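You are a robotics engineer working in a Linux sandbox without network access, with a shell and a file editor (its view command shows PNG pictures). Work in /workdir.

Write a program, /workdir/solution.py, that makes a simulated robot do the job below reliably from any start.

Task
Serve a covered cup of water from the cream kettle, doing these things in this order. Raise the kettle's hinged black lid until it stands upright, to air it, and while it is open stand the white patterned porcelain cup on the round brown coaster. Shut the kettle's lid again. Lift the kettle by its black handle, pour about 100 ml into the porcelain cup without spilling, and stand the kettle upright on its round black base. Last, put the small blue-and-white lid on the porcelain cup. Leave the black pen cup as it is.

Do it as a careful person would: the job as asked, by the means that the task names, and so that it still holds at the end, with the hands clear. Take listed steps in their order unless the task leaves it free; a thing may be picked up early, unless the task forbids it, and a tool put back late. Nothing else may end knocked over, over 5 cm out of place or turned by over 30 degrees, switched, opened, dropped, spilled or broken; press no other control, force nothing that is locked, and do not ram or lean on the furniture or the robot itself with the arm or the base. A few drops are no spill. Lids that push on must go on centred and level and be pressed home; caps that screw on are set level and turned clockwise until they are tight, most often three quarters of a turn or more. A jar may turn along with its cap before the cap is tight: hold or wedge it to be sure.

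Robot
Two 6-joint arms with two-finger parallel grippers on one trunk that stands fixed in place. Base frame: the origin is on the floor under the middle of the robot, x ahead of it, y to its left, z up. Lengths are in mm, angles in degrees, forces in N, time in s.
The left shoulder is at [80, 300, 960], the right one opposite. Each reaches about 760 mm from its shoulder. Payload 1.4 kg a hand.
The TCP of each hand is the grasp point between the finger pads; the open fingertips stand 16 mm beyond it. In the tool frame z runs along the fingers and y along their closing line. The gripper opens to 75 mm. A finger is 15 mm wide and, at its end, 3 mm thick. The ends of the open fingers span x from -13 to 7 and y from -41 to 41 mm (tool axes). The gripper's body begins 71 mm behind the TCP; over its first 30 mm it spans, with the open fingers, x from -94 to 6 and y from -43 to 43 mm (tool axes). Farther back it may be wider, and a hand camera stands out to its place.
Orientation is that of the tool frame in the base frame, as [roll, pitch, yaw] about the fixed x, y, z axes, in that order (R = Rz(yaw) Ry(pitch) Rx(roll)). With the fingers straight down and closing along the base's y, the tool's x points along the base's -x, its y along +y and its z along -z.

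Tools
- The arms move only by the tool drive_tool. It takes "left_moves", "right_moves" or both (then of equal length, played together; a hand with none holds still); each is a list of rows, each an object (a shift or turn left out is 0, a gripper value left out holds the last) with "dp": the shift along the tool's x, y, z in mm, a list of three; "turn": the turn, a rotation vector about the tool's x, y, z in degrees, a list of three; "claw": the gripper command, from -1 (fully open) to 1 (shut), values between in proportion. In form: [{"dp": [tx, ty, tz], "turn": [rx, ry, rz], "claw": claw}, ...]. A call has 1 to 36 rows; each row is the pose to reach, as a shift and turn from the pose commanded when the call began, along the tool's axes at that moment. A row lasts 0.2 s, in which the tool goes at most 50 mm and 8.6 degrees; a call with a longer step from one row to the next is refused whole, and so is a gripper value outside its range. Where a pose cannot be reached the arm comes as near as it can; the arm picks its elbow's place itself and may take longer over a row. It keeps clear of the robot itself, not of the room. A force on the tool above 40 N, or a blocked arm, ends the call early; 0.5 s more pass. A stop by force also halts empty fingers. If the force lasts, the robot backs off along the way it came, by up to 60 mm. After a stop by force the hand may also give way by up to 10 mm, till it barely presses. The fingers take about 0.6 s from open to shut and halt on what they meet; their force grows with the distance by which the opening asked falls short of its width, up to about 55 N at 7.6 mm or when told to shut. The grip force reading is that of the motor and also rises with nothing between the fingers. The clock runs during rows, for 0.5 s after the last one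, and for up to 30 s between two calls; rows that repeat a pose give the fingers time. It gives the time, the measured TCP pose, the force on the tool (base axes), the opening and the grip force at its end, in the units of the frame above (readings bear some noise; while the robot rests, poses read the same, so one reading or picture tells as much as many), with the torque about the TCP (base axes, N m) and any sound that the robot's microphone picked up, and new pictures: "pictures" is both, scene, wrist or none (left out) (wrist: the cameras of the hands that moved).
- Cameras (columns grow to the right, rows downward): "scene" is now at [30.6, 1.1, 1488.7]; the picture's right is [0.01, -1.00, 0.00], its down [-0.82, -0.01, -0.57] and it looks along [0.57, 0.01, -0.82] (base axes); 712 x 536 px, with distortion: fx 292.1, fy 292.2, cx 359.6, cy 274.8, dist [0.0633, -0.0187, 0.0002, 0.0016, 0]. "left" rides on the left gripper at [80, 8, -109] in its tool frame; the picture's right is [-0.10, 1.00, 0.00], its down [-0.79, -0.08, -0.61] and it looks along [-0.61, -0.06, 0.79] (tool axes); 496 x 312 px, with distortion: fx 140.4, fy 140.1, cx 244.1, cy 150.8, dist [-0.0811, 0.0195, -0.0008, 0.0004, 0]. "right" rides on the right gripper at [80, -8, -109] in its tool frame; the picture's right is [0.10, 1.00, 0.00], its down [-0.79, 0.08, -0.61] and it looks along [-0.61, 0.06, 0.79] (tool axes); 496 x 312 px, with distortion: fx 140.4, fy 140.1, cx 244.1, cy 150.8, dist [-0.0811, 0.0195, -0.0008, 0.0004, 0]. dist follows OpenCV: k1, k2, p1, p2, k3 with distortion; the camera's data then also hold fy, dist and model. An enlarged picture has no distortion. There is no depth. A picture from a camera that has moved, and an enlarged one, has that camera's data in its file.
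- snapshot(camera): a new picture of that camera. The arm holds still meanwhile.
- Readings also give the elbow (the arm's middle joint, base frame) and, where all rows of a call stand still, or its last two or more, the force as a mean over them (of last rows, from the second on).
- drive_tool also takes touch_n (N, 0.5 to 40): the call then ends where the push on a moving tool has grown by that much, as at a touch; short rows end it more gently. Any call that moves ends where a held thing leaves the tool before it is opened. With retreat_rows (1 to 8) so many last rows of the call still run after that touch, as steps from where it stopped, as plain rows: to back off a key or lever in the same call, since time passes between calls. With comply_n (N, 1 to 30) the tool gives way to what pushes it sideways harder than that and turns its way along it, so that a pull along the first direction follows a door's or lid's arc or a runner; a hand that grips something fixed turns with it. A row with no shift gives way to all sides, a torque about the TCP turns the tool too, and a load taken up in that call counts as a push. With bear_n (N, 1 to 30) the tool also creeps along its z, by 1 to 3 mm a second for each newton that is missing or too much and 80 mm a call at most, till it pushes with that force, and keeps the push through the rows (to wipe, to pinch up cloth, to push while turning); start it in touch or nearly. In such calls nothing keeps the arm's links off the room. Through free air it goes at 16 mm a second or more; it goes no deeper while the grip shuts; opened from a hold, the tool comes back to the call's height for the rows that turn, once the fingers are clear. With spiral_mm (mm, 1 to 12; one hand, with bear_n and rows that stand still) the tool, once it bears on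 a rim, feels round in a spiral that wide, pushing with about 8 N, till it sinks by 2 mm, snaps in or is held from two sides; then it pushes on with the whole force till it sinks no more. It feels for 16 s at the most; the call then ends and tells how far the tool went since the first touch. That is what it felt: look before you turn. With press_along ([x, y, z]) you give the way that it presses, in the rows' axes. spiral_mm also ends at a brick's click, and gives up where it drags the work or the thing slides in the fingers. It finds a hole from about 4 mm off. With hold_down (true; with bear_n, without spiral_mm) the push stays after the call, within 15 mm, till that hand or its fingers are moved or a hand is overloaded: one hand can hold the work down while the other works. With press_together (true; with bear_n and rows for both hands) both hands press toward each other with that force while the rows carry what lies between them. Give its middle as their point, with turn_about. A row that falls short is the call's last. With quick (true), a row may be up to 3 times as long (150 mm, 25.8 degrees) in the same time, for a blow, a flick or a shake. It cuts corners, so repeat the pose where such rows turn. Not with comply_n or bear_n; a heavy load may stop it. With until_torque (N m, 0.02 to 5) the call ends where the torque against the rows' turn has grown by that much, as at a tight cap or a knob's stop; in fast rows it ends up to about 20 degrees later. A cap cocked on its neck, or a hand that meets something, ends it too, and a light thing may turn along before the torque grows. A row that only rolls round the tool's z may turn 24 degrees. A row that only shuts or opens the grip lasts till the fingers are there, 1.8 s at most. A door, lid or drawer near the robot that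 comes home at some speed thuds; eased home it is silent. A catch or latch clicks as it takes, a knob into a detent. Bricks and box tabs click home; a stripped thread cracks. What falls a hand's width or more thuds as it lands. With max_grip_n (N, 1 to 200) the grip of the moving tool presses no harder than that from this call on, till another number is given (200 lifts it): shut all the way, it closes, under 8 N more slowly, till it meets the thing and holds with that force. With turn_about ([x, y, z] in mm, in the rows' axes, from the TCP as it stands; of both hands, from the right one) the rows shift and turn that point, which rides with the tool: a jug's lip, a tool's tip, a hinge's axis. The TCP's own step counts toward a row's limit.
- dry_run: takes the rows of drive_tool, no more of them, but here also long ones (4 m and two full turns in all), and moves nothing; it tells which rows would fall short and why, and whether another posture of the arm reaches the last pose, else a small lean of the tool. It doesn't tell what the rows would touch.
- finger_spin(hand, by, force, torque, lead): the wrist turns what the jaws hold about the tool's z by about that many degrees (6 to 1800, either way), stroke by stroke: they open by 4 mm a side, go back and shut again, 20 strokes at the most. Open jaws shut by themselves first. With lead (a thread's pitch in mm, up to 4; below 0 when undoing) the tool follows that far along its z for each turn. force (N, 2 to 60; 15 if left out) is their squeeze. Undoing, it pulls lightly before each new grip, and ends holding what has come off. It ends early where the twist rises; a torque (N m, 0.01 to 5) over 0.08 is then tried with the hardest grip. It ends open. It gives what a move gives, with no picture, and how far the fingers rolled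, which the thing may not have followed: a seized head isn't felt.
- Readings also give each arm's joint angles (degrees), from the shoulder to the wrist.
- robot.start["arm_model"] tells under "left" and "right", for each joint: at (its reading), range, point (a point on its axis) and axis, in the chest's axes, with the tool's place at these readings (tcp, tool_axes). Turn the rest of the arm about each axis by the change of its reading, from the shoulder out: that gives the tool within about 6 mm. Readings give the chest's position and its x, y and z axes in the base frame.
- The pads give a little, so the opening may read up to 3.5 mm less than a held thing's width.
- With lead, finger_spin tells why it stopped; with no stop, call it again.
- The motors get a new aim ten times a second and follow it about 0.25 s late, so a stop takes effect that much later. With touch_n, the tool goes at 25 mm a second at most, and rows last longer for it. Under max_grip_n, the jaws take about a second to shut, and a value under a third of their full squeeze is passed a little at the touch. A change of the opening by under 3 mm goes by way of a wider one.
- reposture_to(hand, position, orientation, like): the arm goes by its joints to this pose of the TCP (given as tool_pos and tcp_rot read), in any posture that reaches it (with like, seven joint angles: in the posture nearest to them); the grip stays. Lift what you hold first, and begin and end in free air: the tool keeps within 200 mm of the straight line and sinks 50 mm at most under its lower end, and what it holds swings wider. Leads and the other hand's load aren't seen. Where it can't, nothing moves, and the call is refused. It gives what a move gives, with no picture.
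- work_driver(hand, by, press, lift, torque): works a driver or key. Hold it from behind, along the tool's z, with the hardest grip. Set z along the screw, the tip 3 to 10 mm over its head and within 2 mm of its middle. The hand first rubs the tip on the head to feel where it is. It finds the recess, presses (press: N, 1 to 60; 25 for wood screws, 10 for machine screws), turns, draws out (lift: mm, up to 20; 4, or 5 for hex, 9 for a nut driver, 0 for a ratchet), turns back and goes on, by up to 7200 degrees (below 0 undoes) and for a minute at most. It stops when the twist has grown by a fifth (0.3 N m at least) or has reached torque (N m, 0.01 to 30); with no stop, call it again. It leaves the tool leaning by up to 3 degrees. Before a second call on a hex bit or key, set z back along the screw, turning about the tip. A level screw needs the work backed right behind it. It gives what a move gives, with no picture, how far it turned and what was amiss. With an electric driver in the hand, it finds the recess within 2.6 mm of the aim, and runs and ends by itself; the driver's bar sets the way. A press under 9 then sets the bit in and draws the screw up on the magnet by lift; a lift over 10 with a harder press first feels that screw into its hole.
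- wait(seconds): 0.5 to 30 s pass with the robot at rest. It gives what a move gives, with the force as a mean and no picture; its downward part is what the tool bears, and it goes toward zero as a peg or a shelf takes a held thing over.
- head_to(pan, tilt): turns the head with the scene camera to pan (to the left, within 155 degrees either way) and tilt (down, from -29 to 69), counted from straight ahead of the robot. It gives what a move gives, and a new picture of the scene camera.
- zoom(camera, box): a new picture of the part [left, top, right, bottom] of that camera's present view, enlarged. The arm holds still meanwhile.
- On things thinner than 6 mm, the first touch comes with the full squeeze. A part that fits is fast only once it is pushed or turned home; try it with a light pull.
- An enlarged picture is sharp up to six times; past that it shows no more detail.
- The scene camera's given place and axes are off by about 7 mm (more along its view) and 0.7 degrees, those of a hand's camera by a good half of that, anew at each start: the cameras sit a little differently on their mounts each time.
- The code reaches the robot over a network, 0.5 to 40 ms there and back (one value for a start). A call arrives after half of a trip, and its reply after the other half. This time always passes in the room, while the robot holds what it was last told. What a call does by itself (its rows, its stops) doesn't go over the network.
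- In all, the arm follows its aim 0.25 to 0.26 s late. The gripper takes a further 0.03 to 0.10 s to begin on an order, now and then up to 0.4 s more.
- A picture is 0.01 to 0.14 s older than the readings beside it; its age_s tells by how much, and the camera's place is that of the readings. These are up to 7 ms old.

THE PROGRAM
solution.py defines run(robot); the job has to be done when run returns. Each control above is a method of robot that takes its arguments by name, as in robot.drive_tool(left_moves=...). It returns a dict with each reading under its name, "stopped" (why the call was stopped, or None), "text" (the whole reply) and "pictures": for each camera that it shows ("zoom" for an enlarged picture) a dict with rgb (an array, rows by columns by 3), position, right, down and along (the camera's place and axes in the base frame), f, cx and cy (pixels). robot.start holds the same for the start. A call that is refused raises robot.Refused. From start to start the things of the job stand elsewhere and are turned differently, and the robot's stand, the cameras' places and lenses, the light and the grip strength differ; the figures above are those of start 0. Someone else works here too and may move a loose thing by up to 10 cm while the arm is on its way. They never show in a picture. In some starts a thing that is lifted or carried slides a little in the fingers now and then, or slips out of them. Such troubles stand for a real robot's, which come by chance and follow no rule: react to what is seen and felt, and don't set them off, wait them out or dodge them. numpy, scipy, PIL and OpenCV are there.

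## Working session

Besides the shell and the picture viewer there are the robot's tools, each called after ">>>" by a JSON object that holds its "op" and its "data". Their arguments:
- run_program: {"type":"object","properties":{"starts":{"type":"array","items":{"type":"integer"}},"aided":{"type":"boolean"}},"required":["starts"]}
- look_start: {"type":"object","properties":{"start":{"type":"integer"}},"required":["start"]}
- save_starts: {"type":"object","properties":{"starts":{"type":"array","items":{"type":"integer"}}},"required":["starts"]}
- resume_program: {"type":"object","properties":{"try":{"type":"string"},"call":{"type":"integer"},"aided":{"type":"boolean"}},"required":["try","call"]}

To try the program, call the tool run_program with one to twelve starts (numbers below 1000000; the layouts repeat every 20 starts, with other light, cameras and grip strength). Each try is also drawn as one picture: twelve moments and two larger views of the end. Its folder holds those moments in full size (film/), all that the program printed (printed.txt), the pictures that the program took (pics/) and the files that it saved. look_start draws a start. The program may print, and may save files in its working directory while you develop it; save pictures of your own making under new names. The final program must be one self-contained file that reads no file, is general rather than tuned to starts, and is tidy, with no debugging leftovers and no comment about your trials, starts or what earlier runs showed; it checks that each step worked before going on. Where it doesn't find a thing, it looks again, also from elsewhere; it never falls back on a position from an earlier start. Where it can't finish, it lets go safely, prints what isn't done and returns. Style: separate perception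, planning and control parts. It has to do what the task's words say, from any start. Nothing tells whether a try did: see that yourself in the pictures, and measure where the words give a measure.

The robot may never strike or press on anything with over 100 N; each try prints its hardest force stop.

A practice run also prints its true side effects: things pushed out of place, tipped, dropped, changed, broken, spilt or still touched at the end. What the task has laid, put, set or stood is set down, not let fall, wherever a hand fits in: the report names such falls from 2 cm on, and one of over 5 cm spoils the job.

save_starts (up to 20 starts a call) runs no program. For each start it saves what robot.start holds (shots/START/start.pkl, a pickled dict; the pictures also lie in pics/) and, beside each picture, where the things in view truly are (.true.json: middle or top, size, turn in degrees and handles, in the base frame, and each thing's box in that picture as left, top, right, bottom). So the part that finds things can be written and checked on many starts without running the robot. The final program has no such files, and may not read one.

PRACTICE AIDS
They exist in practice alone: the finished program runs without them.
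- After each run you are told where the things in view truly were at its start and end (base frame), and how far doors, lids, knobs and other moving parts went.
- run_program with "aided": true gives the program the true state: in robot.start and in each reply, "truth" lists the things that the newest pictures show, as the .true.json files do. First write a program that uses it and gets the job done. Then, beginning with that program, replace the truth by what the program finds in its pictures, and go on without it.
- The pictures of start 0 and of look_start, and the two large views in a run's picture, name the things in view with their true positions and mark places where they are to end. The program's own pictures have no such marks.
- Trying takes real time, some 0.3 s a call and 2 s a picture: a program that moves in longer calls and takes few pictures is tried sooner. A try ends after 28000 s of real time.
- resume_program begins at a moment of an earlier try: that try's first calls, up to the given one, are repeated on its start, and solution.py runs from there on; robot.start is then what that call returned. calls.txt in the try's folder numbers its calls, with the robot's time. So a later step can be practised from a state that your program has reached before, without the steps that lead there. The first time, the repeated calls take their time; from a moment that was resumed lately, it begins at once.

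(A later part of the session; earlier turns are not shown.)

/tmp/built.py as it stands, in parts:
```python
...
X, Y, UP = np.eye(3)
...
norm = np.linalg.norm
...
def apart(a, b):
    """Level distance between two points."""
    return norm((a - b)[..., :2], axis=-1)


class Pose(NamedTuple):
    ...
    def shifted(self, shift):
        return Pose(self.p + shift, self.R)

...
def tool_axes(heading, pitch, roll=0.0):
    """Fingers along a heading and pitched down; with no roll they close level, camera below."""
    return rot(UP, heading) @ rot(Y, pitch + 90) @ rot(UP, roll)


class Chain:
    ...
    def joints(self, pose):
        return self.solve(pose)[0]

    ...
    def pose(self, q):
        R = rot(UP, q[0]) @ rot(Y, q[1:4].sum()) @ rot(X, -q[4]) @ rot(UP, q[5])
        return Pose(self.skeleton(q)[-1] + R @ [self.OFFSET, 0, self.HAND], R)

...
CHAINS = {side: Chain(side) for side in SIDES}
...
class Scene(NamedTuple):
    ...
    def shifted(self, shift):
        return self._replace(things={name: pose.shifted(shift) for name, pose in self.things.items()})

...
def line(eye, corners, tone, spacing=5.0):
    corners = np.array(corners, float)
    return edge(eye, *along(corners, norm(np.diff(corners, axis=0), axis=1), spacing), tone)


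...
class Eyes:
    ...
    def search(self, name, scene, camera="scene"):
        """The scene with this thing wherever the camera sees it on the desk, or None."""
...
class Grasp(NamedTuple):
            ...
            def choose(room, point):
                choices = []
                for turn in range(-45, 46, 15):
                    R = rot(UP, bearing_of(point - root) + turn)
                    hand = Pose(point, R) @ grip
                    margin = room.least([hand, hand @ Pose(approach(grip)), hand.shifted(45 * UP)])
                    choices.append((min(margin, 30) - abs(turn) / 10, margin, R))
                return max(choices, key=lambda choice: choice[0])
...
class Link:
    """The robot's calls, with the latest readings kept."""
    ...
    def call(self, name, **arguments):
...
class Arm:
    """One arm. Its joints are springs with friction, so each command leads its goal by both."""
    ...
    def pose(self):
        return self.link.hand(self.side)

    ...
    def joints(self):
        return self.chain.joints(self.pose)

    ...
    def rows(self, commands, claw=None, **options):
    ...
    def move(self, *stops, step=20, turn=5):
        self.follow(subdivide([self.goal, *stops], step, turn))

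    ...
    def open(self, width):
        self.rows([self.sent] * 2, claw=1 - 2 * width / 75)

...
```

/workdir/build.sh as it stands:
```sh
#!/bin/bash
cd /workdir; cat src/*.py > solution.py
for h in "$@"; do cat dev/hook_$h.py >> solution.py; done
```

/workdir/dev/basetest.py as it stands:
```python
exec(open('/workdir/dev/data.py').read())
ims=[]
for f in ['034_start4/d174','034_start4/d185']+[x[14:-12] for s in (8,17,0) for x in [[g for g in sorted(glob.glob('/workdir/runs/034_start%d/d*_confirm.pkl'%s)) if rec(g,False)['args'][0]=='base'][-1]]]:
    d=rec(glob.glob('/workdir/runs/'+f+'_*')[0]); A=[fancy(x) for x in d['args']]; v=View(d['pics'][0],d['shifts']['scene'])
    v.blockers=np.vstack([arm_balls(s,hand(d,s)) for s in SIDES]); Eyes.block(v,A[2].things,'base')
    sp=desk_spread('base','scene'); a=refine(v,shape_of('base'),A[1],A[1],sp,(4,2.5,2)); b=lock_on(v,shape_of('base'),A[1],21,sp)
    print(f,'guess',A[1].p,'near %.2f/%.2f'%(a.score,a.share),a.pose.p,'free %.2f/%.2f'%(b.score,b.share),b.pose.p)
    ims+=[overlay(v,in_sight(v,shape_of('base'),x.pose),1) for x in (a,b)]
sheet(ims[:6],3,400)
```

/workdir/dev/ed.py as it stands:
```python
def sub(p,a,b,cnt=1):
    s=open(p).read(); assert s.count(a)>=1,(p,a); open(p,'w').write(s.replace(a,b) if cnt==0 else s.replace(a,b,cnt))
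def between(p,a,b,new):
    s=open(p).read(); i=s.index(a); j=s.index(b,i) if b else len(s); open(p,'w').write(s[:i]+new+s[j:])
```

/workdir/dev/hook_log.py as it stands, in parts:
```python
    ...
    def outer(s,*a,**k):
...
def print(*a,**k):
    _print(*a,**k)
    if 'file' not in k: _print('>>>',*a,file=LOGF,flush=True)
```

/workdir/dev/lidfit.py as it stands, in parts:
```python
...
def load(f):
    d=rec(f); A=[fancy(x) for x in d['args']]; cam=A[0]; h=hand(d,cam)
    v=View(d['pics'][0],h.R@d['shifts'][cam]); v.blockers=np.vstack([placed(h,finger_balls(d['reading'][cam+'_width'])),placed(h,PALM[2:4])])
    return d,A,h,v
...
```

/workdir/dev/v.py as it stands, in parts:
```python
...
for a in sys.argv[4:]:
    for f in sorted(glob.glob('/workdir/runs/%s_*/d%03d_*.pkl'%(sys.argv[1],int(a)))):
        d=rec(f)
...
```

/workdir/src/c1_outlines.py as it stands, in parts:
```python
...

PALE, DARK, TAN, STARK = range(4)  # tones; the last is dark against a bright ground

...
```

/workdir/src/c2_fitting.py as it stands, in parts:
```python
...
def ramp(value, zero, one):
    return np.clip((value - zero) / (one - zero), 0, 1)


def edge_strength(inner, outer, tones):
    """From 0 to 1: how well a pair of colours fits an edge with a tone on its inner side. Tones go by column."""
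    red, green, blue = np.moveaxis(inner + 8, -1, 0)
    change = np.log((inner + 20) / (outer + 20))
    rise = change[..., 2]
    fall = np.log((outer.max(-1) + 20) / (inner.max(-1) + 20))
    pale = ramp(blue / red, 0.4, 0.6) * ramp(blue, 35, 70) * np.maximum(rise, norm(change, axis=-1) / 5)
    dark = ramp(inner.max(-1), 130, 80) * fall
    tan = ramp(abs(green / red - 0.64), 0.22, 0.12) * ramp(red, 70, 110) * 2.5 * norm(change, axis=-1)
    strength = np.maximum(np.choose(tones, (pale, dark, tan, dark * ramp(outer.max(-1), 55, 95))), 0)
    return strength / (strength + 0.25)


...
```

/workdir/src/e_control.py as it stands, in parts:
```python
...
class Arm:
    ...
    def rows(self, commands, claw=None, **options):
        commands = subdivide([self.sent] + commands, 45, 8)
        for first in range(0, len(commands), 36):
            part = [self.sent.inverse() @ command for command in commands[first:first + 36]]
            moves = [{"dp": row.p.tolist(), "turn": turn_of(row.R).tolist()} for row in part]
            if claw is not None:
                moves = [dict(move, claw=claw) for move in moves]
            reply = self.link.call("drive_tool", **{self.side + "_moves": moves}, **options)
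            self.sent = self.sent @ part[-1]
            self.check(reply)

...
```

```bash
cd /workdir && exec 2>&1; cat > dev/ed_tmp.py <<'E'
exec(open('dev/ed.py').read())
O,F='src/c1_outlines.py','src/c2_fitting.py'
sub(O,'dark against a bright ground','dark against a warm or bright ground')
sub(F,'''    strength = np.maximum(np.choose(tones, (pale, dark, tan, dark * ramp(outer.max(-1), 55, 95))), 0)''','''    stark = dark * ramp(2 * outer[..., 0] - outer[..., 2], 60, 95)
    strength = np.maximum(np.choose(tones, (pale, dark, tan, stark)), 0)''')
E
python3 dev/ed_tmp.py; python3 dev/basetest.py; sed -n '/^d106/,/^d109/p' runs/034_start14/log.txt | cut -c1-120 | head -16; sed -n '/^d116/,/^d119/p' runs/034_start14/log.txt | cut -c1-120 | head -22;  python3 dev/g.py 3 450 034_start14 106 107 108 116 118 119
```

```text
034_start4/d174 guess [745.9  -9.5 784. ] near 0.62/0.42 [743.9 -10.7 784.3] free 0.63/0.42 [743.7 -10.7 784.4]
034_start4/d185 guess [762.4  -9.4 788.4] near 0.26/0.33 [761.  -13.5 788.3] free 0.59/0.37 [744.9  -9.5 785. ]
034_start8/d129 guess [818.2 210.8 783.2] near 0.80/0.46 [816.1 209.9 785.5] free 0.80/0.46 [816.1 209.9 785.5]
034_start17/d145 guess [747.   35.9 776.8] near 0.69/0.44 [747.5  36.  776.6] free 0.69/0.44 [747.2  35.9 776.8]
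034_start0/d125 guess [ 790.5 -115.8  780.6] near 0.62/0.65 [ 790.9 -115.9  780.2] free 0.62/0.65 [ 790.9 -115.9  780.2]
d106 286.2 close_up right cup lid 0.82/1.00 moved [ -3.3 -10.2  -5.2] [0.8 3.3 0. ] 0.1s 
    #333 287.9 driv r [ 553.4 -278.8  832.3] F [-5.9  0.1  0.3] w 44.5 0.0  
d107 287.9 close_up right cup lid 0.84/1.00 moved [ 1.1 -2.6  1.4] [ 0.2  0.1 -0. ] 0.1s 
    #335 289.1 driv r [ 559.  -280.1  820. ] F [-4.9  0.1  1.1] w 44.5 0.1  
d108 289.1 close_up right cup lid 0.87/1.00 moved [ 0.8 -0.4  0.4] [ 0.1  0.1 -0. ] 0.1s 
    #337 290.4 driv r [ 563.9 -281.1  811.2] F [-5.7  0.2  1.2] w 44.5 0.1  
    #338 291.3 driv r [ 564.5 -279.4  809. ] F [-4.6 -0.1  0.3] w 44.5 0.0  
    #339 292.2 driv r [ 562.7 -280.4  806.4] F [ 4.5  0.2 -1.6] w 44.5 0.1  
    #340 293.1 driv r [ 561.1 -279.3  808.6] F [ 0.3 -0.1 -2.4] w 44.5 0.1  
    #341 294.1 driv r [ 565.8 -282.3  811.5] F [ 1.4  0.1 -2.6] w 44.5 0.0  
    #342 295.2 driv r [ 560.5 -279.8  808.6] F [-2.5  0.3  0.5] w 44.5 0.1  
    #343 296.1 driv r [ 566.8 -279.6  812.7] F [-3.  -0.3  1. ] w 44.5 0.0  
    #344 299.1 driv r [ 569.3 -280.1  815.6] F [-5.2  0.5  0. ] w 0.0 40.0  
>>> While trying to put the lid on the cup: the cup lid is not in the fingers, which are 0 mm apart.
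    #345 299.8 repo r [ 569.4 -279.9  815.8] F [-1.   0.1 -1.3] w 0.0 39.9   q [1.67, 41.15, 90.3, 15.87, 2.0, -0.78] le
    #346 301.1 driv r [ 569.4 -279.9  815.7] F [-0.7  0.2  0.1] w 44.2 0.0  
d116 312.4 close_up right cup lid 0.84/1.00 moved [ -2.6 -10.1  -8.9] [0.6 3.4 0. ] 0.1s 
    #359 314.1 driv r [ 555.4 -280.9  826.9] F [-6.7 -0.8  1.5] w 44.2 0.2  
    #360 315.0 driv r [ 557.3 -279.4  825.7] F [-4.1  0.2  1. ] w 44.2 0.0  
    #361 315.9 driv r [ 555.3 -279.1  823.7] F [ 5.4  0.4 -1.9] w 44.2 0.1  
    #362 316.9 driv r [ 554.1 -279.   824. ] F [-0.3  0.3 -3.4] w 44.2 0.0  
    #363 317.8 driv r [ 555.1 -278.7  824.2] F [ 4.8  0.3 -0.8] w 44.2 0.1  
    #364 318.9 driv r [ 557.  -279.8  828.3] F [ 6.7 -0.3 -2.4] w 44.2 0.0  
    #365 319.8 driv r [ 553.4 -279.6  824.8] F [1.  0.2 0.9] w 44.2 0.1  
d117 319.8 close_up right cup lid 0.75/0.98 moved [ 8.5 -0.1  0.4] [-0.1  1.8 -0. ] 0.1s 
    #367 321.0 driv r [ 569.1 -279.   811.8] F [-4.4 -0.3  1. ] w 44.2 0.0  
    #368 322.0 driv r [ 572.1 -279.5  814.1] F [-3.8 -0.2  0.3] w 44.2 0.1  
    #369 322.9 driv r [ 570.1 -279.1  811.9] F [3.8 1.1 0.3] w 44.2 0.1  
d118 322.9 close_up right cup lid 0.77/1.00 moved [ 0.6 -2.5  2.4] [-0.   0.6  0. ] 0.1s 
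    #371 324.1 driv r [ 575.5 -282.2  805.4] F [-7.5 -0.2  1.3] w 44.2 0.0  
    #372 326.5 driv r [ 576.2 -281.9  806.5] F [-4.7  0.8  0. ] w 16.8 18.4  
    #373 327.2 repo r [ 576.5 -281.9  806.7] F [-4.4 -0.3  0.4] w 16.8 17.9   q [1.41, 40.13, 97.7, 3.0, 2.11, -1.0] lea
    #374 328.8 driv r [ 578.2 -283.1  828.3] F [ 7.   2.  -2.5] w 16.8 18.1  
d119 328.8 grip right cup lid 0.75/0.89 tcp [-1.2 -0.3 34.5] turn [ 0.2  3.3 -0. ] w 16.8 0.1s 
```

View /workdir/pics/m.png

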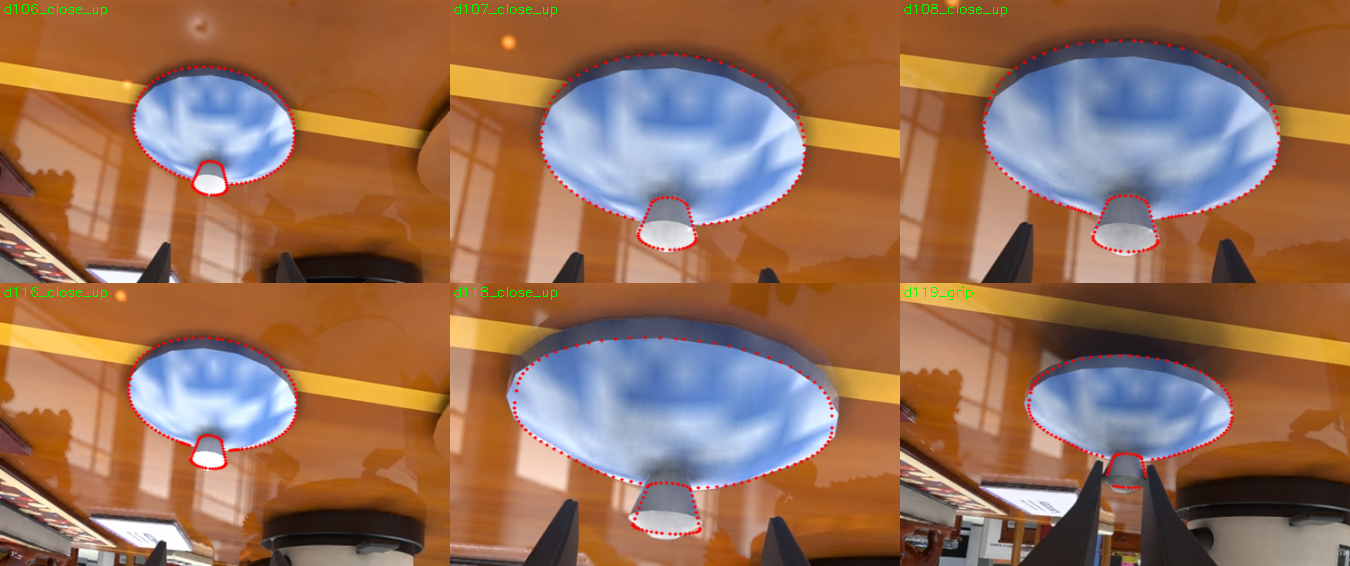

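```bash
cd /workdir && cat > dev/hook_nudge.py <<'E'


def run(robot):
    import pickle
    L=Link(robot); A=Arm(L,'right'); rng=np.random.default_rng(1); out=[]
    for P,pitch in (((560,-280,960),55),((720,-260,1040),30)):
        A.move(A.goal.shifted(60*UP),Pose(np.array(P,float),tool_axes(2,pitch)))
        q0=A.chain.joints(A.goal); q=A.chain.joints(A.sent)
        for k in range(36):
            new=q0+rng.uniform(-1,1,6)*[.7,1.6,1.6,1.4,.8,.8] if k%3==0 else q+np.sign(d)*rng.uniform(0,.5,6)
            d=new-q
            before=A.joints; A.rows([A.chain.pose(q+p*d) for p in (.5,1)]); q=new; tr=[before,A.joints]
            for _ in range(3): L.call('wait',seconds=.5); tr.append(A.joints)
            out.append((q,np.array(tr),np.array(L.reading['right_contact_force'])))
    pickle.dump(out,open('nudge.pkl','wb'))
E
./build.sh nudge
```

```text
(no output)
```

>>> {"op": "run_program", "data": {"starts": [14,16], "aided": true}}

```text
start 14: the program crashed; ended at 217 s after 211 calls; force stops 0; side effects: none; picture: runs/035_start14/film.png
truly, at the start (base frame, mm): kettle lid middle [711.0, 67.0, 979.0], turned to -0.0 degrees (shut 0.0, open 82.0); porcelain cup middle [765.0, -258.0, 823.0], turned 174.0 degrees; coaster middle [528.0, -121.0, 784.0], turned -142.0 degrees; kettle middle [710.0, 39.0, 878.0], turned -90.0 degrees; kettle base top [800.0, -110.0, 797.0], turned 90.0 degrees; cup lid middle [575.0, -276.0, 796.0], turned 7.0 degrees; pen cup middle [615.0, -435.0, 836.0], turned -90.0 degrees; receipt pad middle [548.0, 513.0, 798.0], turned -98.0 degrees; envelope middle [550.0, 511.0, 794.0], turned -105.0 degrees; envelope middle [551.0, 509.0, 790.0], turned -110.0 degrees; notebook middle [615.0, -485.0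, 783.0], turned -90.0 degrees; kettle switch middle [613.0, 15.0, 802.0], turned to -0.0 degrees (shut 0.0, open 14.0); paper stack middle [684.0, 515.0, 784.0], turned -93.0 degrees; tissue roll middle [705.0, 562.0, 839.0], turned -90.0 degrees; brass windmill middle [735.0, -550.0, 921.0], turned -125.0 degrees; windmill rotor middle [722.0, -541.0, 1011.0], turned to 0.0 degrees (shut 0.0, open 360.0)
truly, at the end (base frame, mm): kettle lid middle [711.0, 67.0, 979.0], turned to -0.0 degrees (shut 0.0, open 82.0); porcelain cup middle [765.0, -258.0, 823.0], turned 174.0 degrees; coaster middle [528.0, -121.0, 784.0], turned -142.0 degrees; kettle middle [710.0, 39.0, 878.0], turned -90.0 degrees; kettle base top [800.0, -110.0, 797.0], turned 90.0 degrees; cup lid middle [575.0, -276.0, 796.0], turned 7.0 degrees; receipt pad middle [548.0, 513.0, 798.0], turned -98.0 degrees; envelope middle [550.0, 511.0, 794.0], turned -105.0 degrees; envelope middle [551.0, 509.0, 790.0], turned -110.0 degrees; windmill rotor middle [722.0, -541.0, 1011.0], turned to 0.0 degrees (shut 0.0, open 360.0); pen cup middle [615.0, -435.0, 836.0], turned -90.0 degrees; kettle base middle [800.0, -110.0, 791.0], turned -90.0 degrees; brass windmill middle [735.0, -550.0, 921.0], turned -125.0 degrees; notebook middle [615.0, -485.0, 783.0], turned -90.0 degrees; envelope middle [955.0, -349.0, 786.0], turned 7.0 degrees; kettle switch middle [613.0, 15.0, 802.0], turned to -0.0 degrees (shut 0.0, open 14.0)
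truly, parts that move: kettle lid turns from 0 (shut) to 82 (open) degrees: -0 at the start, -0 to -0 on the way, -0 at the end; kettle switch turns from 0 (shut) to 14 (open) degrees: -0 at the start, -0 to -0 on the way, -0 at the end; windmill rotor turns from 0 (shut) to 360 (open) degrees: 0 at the start, 0 to 0 on the way, 0 at the end
Traceback (most recent call last):
  File "solution.py", line 1742, in run
    before=A.joints; A.rows([A.chain.pose(q+p*d) for p in (.5,1)]); q=new; tr=[before,A.joints]
                     ~~~~~~^^^^^^^^^^^^^^^^^^^^^^^^^^^^^^^^^^^^^^^
  File "solution.py", line 1266, in rows
    reply = self.link.call("drive_tool", **{self.side + "_moves": moves}, **options)
  File "solution.py", line 1185, in call
    raise Trouble(f"{name} was refused: {refusal}") from None
<run_path>.Trouble: drive_tool was refused: row 1 steps farther than a row can; nothing moved

start 16: the program crashed; ended at 216 s after 211 calls; force stops 0; side effects: none; picture: runs/035_start16/film.png
truly, at the start (base frame, mm): kettle lid middle [711.0, 67.0, 979.0], turned to -0.0 degrees (shut 0.0, open 82.0); porcelain cup middle [650.0, -262.0, 823.0], turned 7.0 degrees; coaster middle [554.0, -123.0, 784.0], turned 90.0 degrees; kettle middle [710.0, 39.0, 878.0], turned -90.0 degrees; kettle base top [800.0, -110.0, 797.0], turned 90.0 degrees; cup lid middle [541.0, -240.0, 796.0], turned -179.0 degrees; pen cup middle [615.0, -435.0, 836.0], turned -90.0 degrees; receipt pad middle [548.0, 513.0, 798.0], turned -98.0 degrees; envelope middle [550.0, 511.0, 794.0], turned -105.0 degrees; envelope middle [551.0, 509.0, 790.0], turned -110.0 degrees; notebook middle [615.0, -485.0, 783.0], turned -90.0 degrees; kettle switch middle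 [613.0, 15.0, 802.0], turned to -0.0 degrees (shut 0.0, open 14.0); paper stack middle [684.0, 515.0, 784.0], turned -93.0 degrees; tissue roll middle [705.0, 562.0, 839.0], turned -90.0 degrees; brass windmill middle [735.0, -550.0, 921.0], turned -125.0 degrees; windmill rotor middle [722.0, -541.0, 1011.0], turned to 0.0 degrees (shut 0.0, open 360.0)
truly, at the end (base frame, mm): kettle lid middle [711.0, 67.0, 979.0], turned to -0.0 degrees (shut 0.0, open 82.0); porcelain cup middle [650.0, -262.0, 823.0], turned 7.0 degrees; coaster middle [554.0, -123.0, 784.0], turned 90.0 degrees; kettle middle [710.0, 39.0, 878.0], turned -90.0 degrees; kettle base top [800.0, -110.0, 797.0], turned 90.0 degrees; cup lid middle [541.0, -240.0, 796.0], turned -179.0 degrees; receipt pad middle [548.0, 513.0, 798.0], turned -98.0 degrees; envelope middle [550.0, 511.0, 794.0], turned -105.0 degrees; envelope middle [551.0, 509.0, 790.0], turned -110.0 degrees; kettle base middle [800.0, -110.0, 791.0], turned -90.0 degrees; pen cup middle [615.0, -435.0, 836.0], turned -90.0 degrees; windmill rotor middle [722.0, -541.0, 1011.0], turned to 0.0 degrees (shut 0.0, open 360.0); kettle switch middle [613.0, 15.0, 802.0], turned to -0.0 degrees (shut 0.0, open 14.0); paper stack middle [684.0, 515.0, 784.0], turned -93.0 degrees; brass windmill middle [735.0, -550.0, 921.0], turned -125.0 degrees; notebook middle [615.0, -485.0, 783.0], turned -90.0 degrees
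truly, parts that move: kettle lid turns from 0 (shut) to 82 (open) degrees: -0 at the start, -0 to -0 on the way, -0 at the end; kettle switch turns from 0 (shut) to 14 (open) degrees: -0 at the start, -0 to -0 on the way, -0 at the end; windmill rotor turns from 0 (shut) to 360 (open) degrees: 0 at the start, 0 to 0 on the way, 0 at the end
Traceback (most recent call last):
  File "solution.py", line 1742, in run
    before=A.joints; A.rows([A.chain.pose(q+p*d) for p in (.5,1)]); q=new; tr=[before,A.joints]
                     ~~~~~~^^^^^^^^^^^^^^^^^^^^^^^^^^^^^^^^^^^^^^^
  File "solution.py", line 1266, in rows
    reply = self.link.call("drive_tool", **{self.side + "_moves": moves}, **options)
  File "solution.py", line 1185, in call
    raise Trouble(f"{name} was refused: {refusal}") from None
<run_path>.Trouble: drive_tool was refused: -1576.421807863408 is not a number from -1500 to 1500
```

```bash
cd /workdir && sed -i 's/self.sent = self.sent @ part\[-1\]/self.sent = (self.sent @ part[-1]).squared()/' src/e_control.py && ./build.sh nudge; grep -n "inverse() @\|@ .*inverse()" src/*.py | cut -c1-170
```

```text
src/c3_eyes.py:48:            seen, shift = (self.starts[camera] @ hand.inverse()).at(seen), hand.R @ shift
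src/c3_eyes.py:139:                pose = kettle @ self.close_up(side, "kettle", kettle, 60, scene.lid_angle).inverse() @ pose
src/c3_eyes.py:153:        guesses = [hand @ other.inverse() for other in slipped_grips(name, grip)]
src/c3_eyes.py:155:        return fit.pose.inverse() @ hand if is_sure(name, fit, 0.8) else None
src/d_planning.py:94:    load = placed(hand_for(start).inverse() @ start, BALLS[name])
src/d_planning.py:116:    load = placed(hand_for(start).inverse() @ start, BALLS[name])
src/d_planning.py:233:        margin = room.least(hands, placed(hands[0].inverse() @ poses[0], BALLS["kettle"]))
src/d_planning.py:244:        margin = min(room.least([hand, hand.shifted(45 * UP)], placed(hand.inverse() @ kettle, BALLS["kettle"])),
src/e_control.py:92:            part = [self.sent.inverse() @ command for command in commands[first:first + 36]]
src/f_job.py:33:        return self.corrected(hand) @ self.grip.inverse()
src/f_job.py:49:        grip = (thing.inverse() @ self.corrected(self.arm.pose)).squared()
src/f_job.py:190:        hold = Hold(arm, name, seen.frame(name).inverse() @ arm.goal)
src/f_job.py:209:            guesses = [hold.pose @ hold.grip @ grip.inverse() for grip in slipped_grips(hold.name, hold.grip)]
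src/f_job.py:222:            held, below = hold.arm.pose @ hold.grip.inverse(), self.scene.things[support]
src/f_job.py:223:            guess = held @ hold.pose.inverse() @ below
src/f_job.py:226:                hold.seen_at(below @ seen.inverse() @ held)
```

>>> {"op": "run_program", "data": {"starts": [14,16], "aided": true}}

```text
start 14: the program ran to its end; ended at 297 s after 290 calls; force stops 0; side effects: none; picture: runs/036_start14/film.png
truly, at the start (base frame, mm): kettle lid middle [711.0, 67.0, 979.0], turned to -0.0 degrees (shut 0.0, open 82.0); porcelain cup middle [765.0, -258.0, 823.0], turned 174.0 degrees; coaster middle [528.0, -121.0, 784.0], turned -142.0 degrees; kettle middle [710.0, 39.0, 878.0], turned -90.0 degrees; kettle base top [800.0, -110.0, 797.0], turned 90.0 degrees; cup lid middle [575.0, -276.0, 796.0], turned 7.0 degrees; pen cup middle [615.0, -435.0, 836.0], turned -90.0 degrees; receipt pad middle [548.0, 513.0, 798.0], turned -98.0 degrees; envelope middle [550.0, 511.0, 794.0], turned -105.0 degrees; envelope middle [551.0, 509.0, 790.0], turned -110.0 degrees; notebook middle [615.0, -485.0, 783.0], turned -90.0 degrees; kettle switch middle [613.0, 15.0, 802.0], turned to -0.0 degrees (shut 0.0, open 14.0); paper stack middle [684.0, 515.0, 784.0], turned -93.0 degrees; tissue roll middle [705.0, 562.0, 839.0], turned -90.0 degrees; brass windmill middle [735.0, -550.0, 921.0], turned -125.0 degrees; windmill rotor middle [722.0, -541.0, 1011.0], turned to 0.0 degrees (shut 0.0, open 360.0)
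truly, at the end (base frame, mm): kettle lid middle [711.0, 67.0, 979.0], turned to -0.0 degrees (shut 0.0, open 82.0); porcelain cup middle [765.0, -258.0, 823.0], turned 174.0 degrees; coaster middle [528.0, -121.0, 784.0], turned -142.0 degrees; kettle middle [710.0, 39.0, 878.0], turned -90.0 degrees; kettle base top [800.0, -110.0, 797.0], turned 90.0 degrees; cup lid middle [575.0, -276.0, 796.0], turned 7.0 degrees; receipt pad middle [548.0, 513.0, 798.0], turned -98.0 degrees; envelope middle [550.0, 511.0, 794.0], turned -105.0 degrees; envelope middle [551.0, 509.0, 790.0], turned -110.0 degrees; windmill rotor middle [722.0, -541.0, 1011.0], turned to 0.0 degrees (shut 0.0, open 360.0); pen cup middle [615.0, -435.0, 836.0], turned -90.0 degrees; kettle base middle [800.0, -110.0, 791.0], turned -90.0 degrees; brass windmill middle [735.0, -550.0, 921.0], turned -125.0 degrees; notebook middle [615.0, -485.0, 783.0], turned -90.0 degrees; kettle switch middle [613.0, 15.0, 802.0], turned to -0.0 degrees (shut 0.0, open 14.0); envelope middle [955.0, -349.0, 786.0], turned 7.0 degrees
truly, parts that move: kettle lid turns from 0 (shut) to 82 (open) degrees: -0 at the start, -0 to -0 on the way, -0 at the end; kettle switch turns from 0 (shut) to 14 (open) degrees: -0 at the start, -0 to -0 on the way, -0 at the end; windmill rotor turns from 0 (shut) to 360 (open) degrees: 0 at the start, 0 to 0 on the way, 0 at the end

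start 16: the program ran to its end; ended at 297 s after 290 calls; force stops 0; side effects: none; picture: runs/036_start16/film.png
truly, at the start (base frame, mm): kettle lid middle [711.0, 67.0, 979.0], turned to -0.0 degrees (shut 0.0, open 82.0); porcelain cup middle [650.0, -262.0, 823.0], turned 7.0 degrees; coaster middle [554.0, -123.0, 784.0], turned 90.0 degrees; kettle middle [710.0, 39.0, 878.0], turned -90.0 degrees; kettle base top [800.0, -110.0, 797.0], turned 90.0 degrees; cup lid middle [541.0, -240.0, 796.0], turned -179.0 degrees; pen cup middle [615.0, -435.0, 836.0], turned -90.0 degrees; receipt pad middle [548.0, 513.0, 798.0], turned -98.0 degrees; envelope middle [550.0, 511.0, 794.0], turned -105.0 degrees; envelope middle [551.0, 509.0, 790.0], turned -110.0 degrees; notebook middle [615.0, -485.0, 783.0], turned -90.0 degrees; kettle switch middle [613.0, 15.0, 802.0], turned to -0.0 degrees (shut 0.0, open 14.0); paper stack middle [684.0, 515.0, 784.0], turned -93.0 degrees; tissue roll middle [705.0, 562.0, 839.0], turned -90.0 degrees; brass windmill middle [735.0, -550.0, 921.0], turned -125.0 degrees; windmill rotor middle [722.0, -541.0, 1011.0], turned to 0.0 degrees (shut 0.0, open 360.0)
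truly, at the end (base frame, mm): kettle lid middle [711.0, 67.0, 979.0], turned to -0.0 degrees (shut 0.0, open 82.0); porcelain cup middle [650.0, -262.0, 823.0], turned 7.0 degrees; coaster middle [554.0, -123.0, 784.0], turned 90.0 degrees; kettle middle [710.0, 39.0, 878.0], turned -90.0 degrees; kettle base top [800.0, -110.0, 797.0], turned 90.0 degrees; cup lid middle [541.0, -240.0, 796.0], turned -179.0 degrees; receipt pad middle [548.0, 513.0, 798.0], turned -98.0 degrees; envelope middle [550.0, 511.0, 794.0], turned -105.0 degrees; envelope middle [551.0, 509.0, 790.0], turned -110.0 degrees; windmill rotor middle [722.0, -541.0, 1011.0], turned to 0.0 degrees (shut 0.0, open 360.0); pen cup middle [615.0, -435.0, 836.0], turned -90.0 degrees; kettle base middle [800.0, -110.0, 791.0], turned -90.0 degrees; brass windmill middle [735.0, -550.0, 921.0], turned -125.0 degrees; notebook middle [615.0, -485.0, 783.0], turned -90.0 degrees; envelope middle [955.0, -349.0, 786.0], turned 7.0 degrees; kettle switch middle [613.0, 15.0, 802.0], turned to -0.0 degrees (shut 0.0, open 14.0)
truly, parts that move: kettle lid turns from 0 (shut) to 82 (open) degrees: -0 at the start, -0 to -0 on the way, -0 at the end; kettle switch turns from 0 (shut) to 14 (open) degrees: -0 at the start, -0 to -0 on the way, -0 at the end; windmill rotor turns from 0 (shut) to 360 (open) degrees: 0 at the start, 0 to 0 on the way, 0 at the end
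```

```bash
cd /workdir; cat > dev/nudgeplot.py <<'E'
import pickle,numpy as np,cv2
np.set_printoptions(precision=2,suppress=True,linewidth=200)
W=np.full((4*230,6*230,3),255,np.uint8)
for r,(s,h) in enumerate((s,h) for s in (14,16) for h in (0,1)):
    D=pickle.load(open('/workdir/runs/036_start%d/nudge.pkl'%s,'rb'))[36*h:36*h+36]
    Q=np.array([d[0] for d in D]); T=np.array([d[1] for d in D])
    print(s,h,'creep 0-.5',np.abs(T[:,2]-T[:,1]).mean(0),'max',np.abs(T[:,2]-T[:,1]).max(0),'.5-1.5',np.abs(T[:,4]-T[:,2]).max(0))
    for j in range(6):
        ox,oy=230*j+115,230*r+115
        cv2.line(W,(ox-110,oy),(ox+110,oy),(200,200,200)); cv2.line(W,(ox,oy-110),(ox,oy+110),(200,200,200))
        for v in (-1,-.5,.5,1): cv2.line(W,(ox-110,int(oy-v*80)),(ox+110,int(oy-v*80)),(235,235,235))
        for q,t in zip(Q,T):
            x=int(ox+np.clip(t[4,j]-t[0,j],-2.2,2.2)*50)
            a,b=int(oy-(q[j]-t[1,j])*80),int(oy-(q[j]-t[4,j])*80)
            cv2.line(W,(x,a),(x,b),(0,0,255)); cv2.circle(W,(x,b),2,(0,0,0),-1)
cv2.imwrite('/workdir/pics/m.png',W)
E
python3 dev/nudgeplot.py
```

```text
14 0 creep 0-.5 [0.03 0.02 0.05 0.05 0.04 0.02] max [0.15 0.15 0.24 0.19 0.32 0.09] .5-1.5 [0.02 0.12 0.19 0.18 0.07 0.09]
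14 1 creep 0-.5 [0.02 0.54 1.12 0.64 0.05 0.02] max [0.1  3.19 6.54 3.87 0.19 0.06] .5-1.5 [0.02 0.51 1.09 0.65 0.11 0.06]
16 0 creep 0-.5 [0.01 0.03 0.06 0.06 0.03 0.02] max [0.06 0.1  0.18 0.19 0.19 0.15] .5-1.5 [0.03 0.09 0.16 0.17 0.06 0.08]
16 1 creep 0-.5 [0.02 0.25 0.74 0.35 0.04 0.02] max [0.07 1.35 3.19 1.54 0.14 0.07] .5-1.5 [0.08 1.74 4.2  2.55 0.12 0.06]
```

View /workdir/pics/m.png

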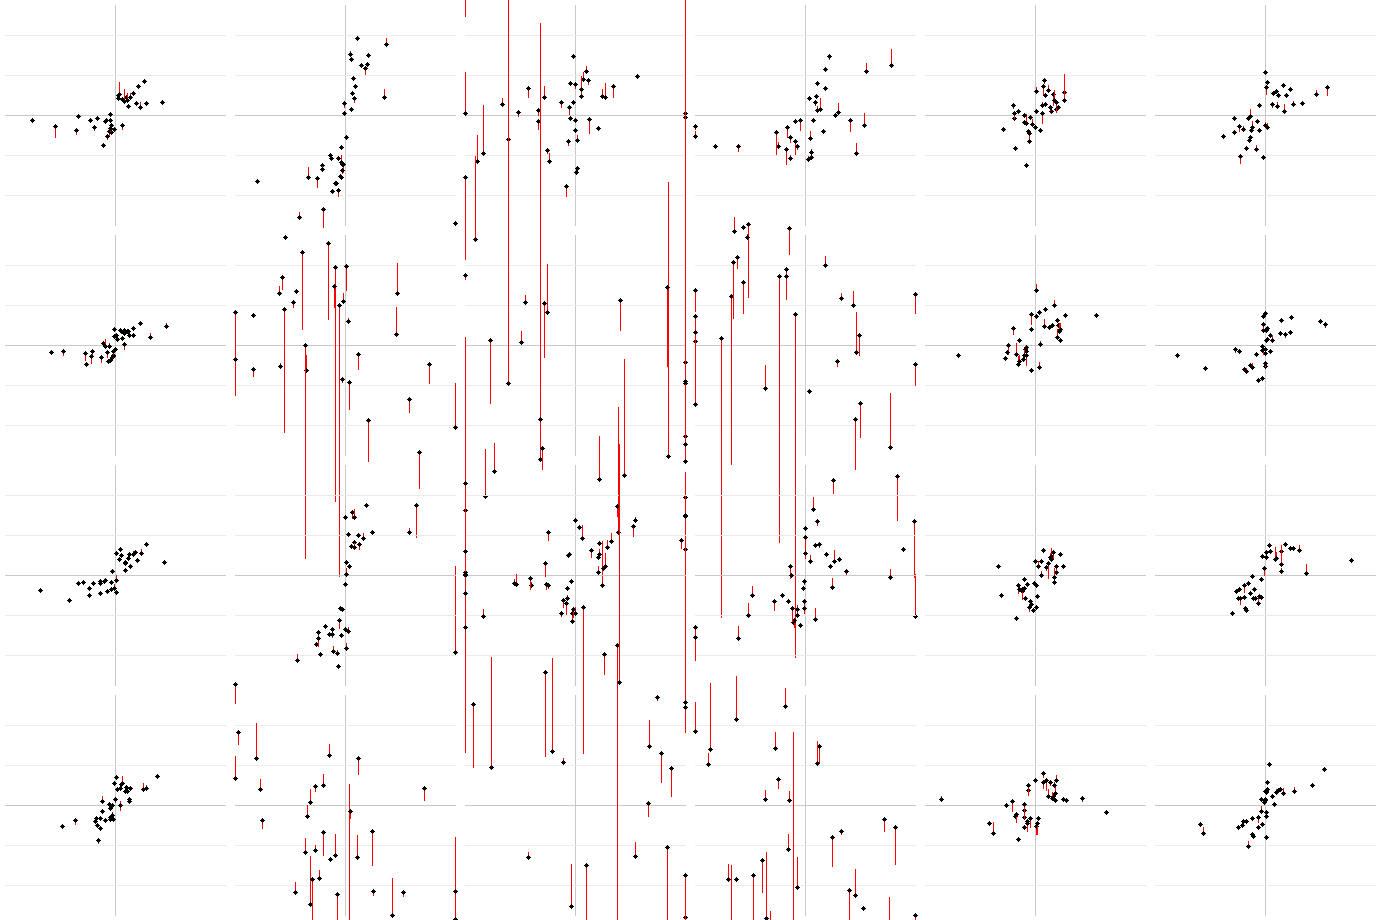

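```bash
cd /workdir && cat > dev/leadplot.py <<'E'
import re,ast
exec(open('/workdir/dev/data.py').read())
np.set_printoptions(precision=2)
R=[]
for r in sorted(glob.glob('/workdir/runs/%s_*'%sys.argv[1])):
    prev=None; errs=[]; shut=False
    for l in open(r+'/log.txt'):
        if ' driv ' in l: shut=float(l.split(' w ')[1].split()[1])>8; prev=None
        m=re.search(r' repo (\w) .* q (\[.*?\]) lead (\[.*?\]) W (\S+) goalerr \[(.*?)\]',l)
        if m:
            q,ld,W=np.array(ast.literal_eval(m[2])),np.array(ast.literal_eval(m[3])),float(m[4]); e=np.array(m[5].split(),float)
            if shut and W>0: errs.append(e)
            shut=False
            if W>11.4 and prev is not None:
                c=CHAINS['left' if m[1]=='l' else 'right']; R.append((q-prev,ld,q,e,apart(c.pose(q).p,c.root)))
            prev=q
    print(r[14:],*[np.round(e,1) for e in errs[:4]])
D,L,Q,E,RR=(np.array(x) for x in zip(*R))
print('goal err z pct',np.percentile(E[:,2],[0,1,10,50,90,99,100]),'xy',np.percentile(norm(E[:,:2],axis=1),[50,90,99,100]))
W=np.full((420,1400,3),255,np.uint8)
for k,(j,x,lo,hi,ylo,yhi) in enumerate(((1,RR,400,800,-11,-2),(2,RR,400,800,-7,0))):
    ox=700*k
    for v in range(ylo,yhi+1): y=int(400-(v-ylo)/(yhi-ylo)*380); cv2.line(W,(ox+30,y),(ox+690,y),(225,225,225)); cv2.putText(W,str(v),(ox,y),0,.4,(0,0,0))
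    for v in range(lo,hi,50): xx=int(ox+30+(v-lo)/(hi-lo)*650); cv2.line(W,(xx,10),(xx,400),(225,225,225)); cv2.putText(W,str(v),(xx,415),0,.4,(0,0,0))
    for d,l,xx in zip(D[:,j],L[:,j],x):
        cv2.circle(W,(int(ox+30+(xx-lo)/(hi-lo)*650),int(400-(l-ylo)/(yhi-ylo)*380)),2,(0,0,255) if d<-.25 else (255,0,0) if d>.25 else (170,170,170),-1)
cv2.imwrite('/workdir/pics/m.png',W)
E
python3 dev/leadplot.py 034
```

```text
034_start0 [ 1.9 -2.1  4.1] [1.2 2.6 2.7] [ 0.6 -2.3  2.7] [4.1 0.2 2.4]
034_start10 [1.3 1.2 2.2] [-0.8 -0.5 -1.1] [ 1.3 -1.   2.7] [ 1.  -0.6  2.5]
034_start14 [2.1 0.8 1.9] [2.2 1.4 2.8] [ 0.6 -1.2  3.6] [ 1.1 -0.7  1. ]
034_start15 [0.5 0.5 3.1] [-0.8 -0.6 -1.8] [0.5 1.  3.3] [-1.1  0.9 -1.6]
034_start16 [ 1.8 -3.1  0.2] [-0.9 -0.7 -1.7] [0.6 1.2 3.2] [ 4.4 -0.2  2.1]
034_start17 [ 0.9 -3.4  0.2] [2.9 1.1 2.6] [ 0.9 -0.1  1.7] [0.2 0.6 1.4]
034_start2 [ 0.9 -2.7  1.1] [ 0.8 -0.1  0.3] [ 0.1 -0.   2. ] [ 0.5  0.7 -2.4]
034_start4 [3.  0.4 4.6] [-0.3  0.8 -0.3] [-1.3 -2.2  1.5] [1.4 0.8 0.7]
034_start8 [-1.3 -0.7 -0.4] [-1.1 -0.  -1.5] [-0.7  1.2  0. ] [ 2.8 -2.2  2.9]
034_start9 [2.6 2.6 5.4] [-0.2  0.1 -0.1] [ 1.2 -0.7  1.9] [ 1.8 -0.1  0.2]
goal err z pct [-42.1   -9.38  -3.3    0.4    4.66  11.93  18.9 ] xy [0.82 1.72 2.85 6.12]
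```

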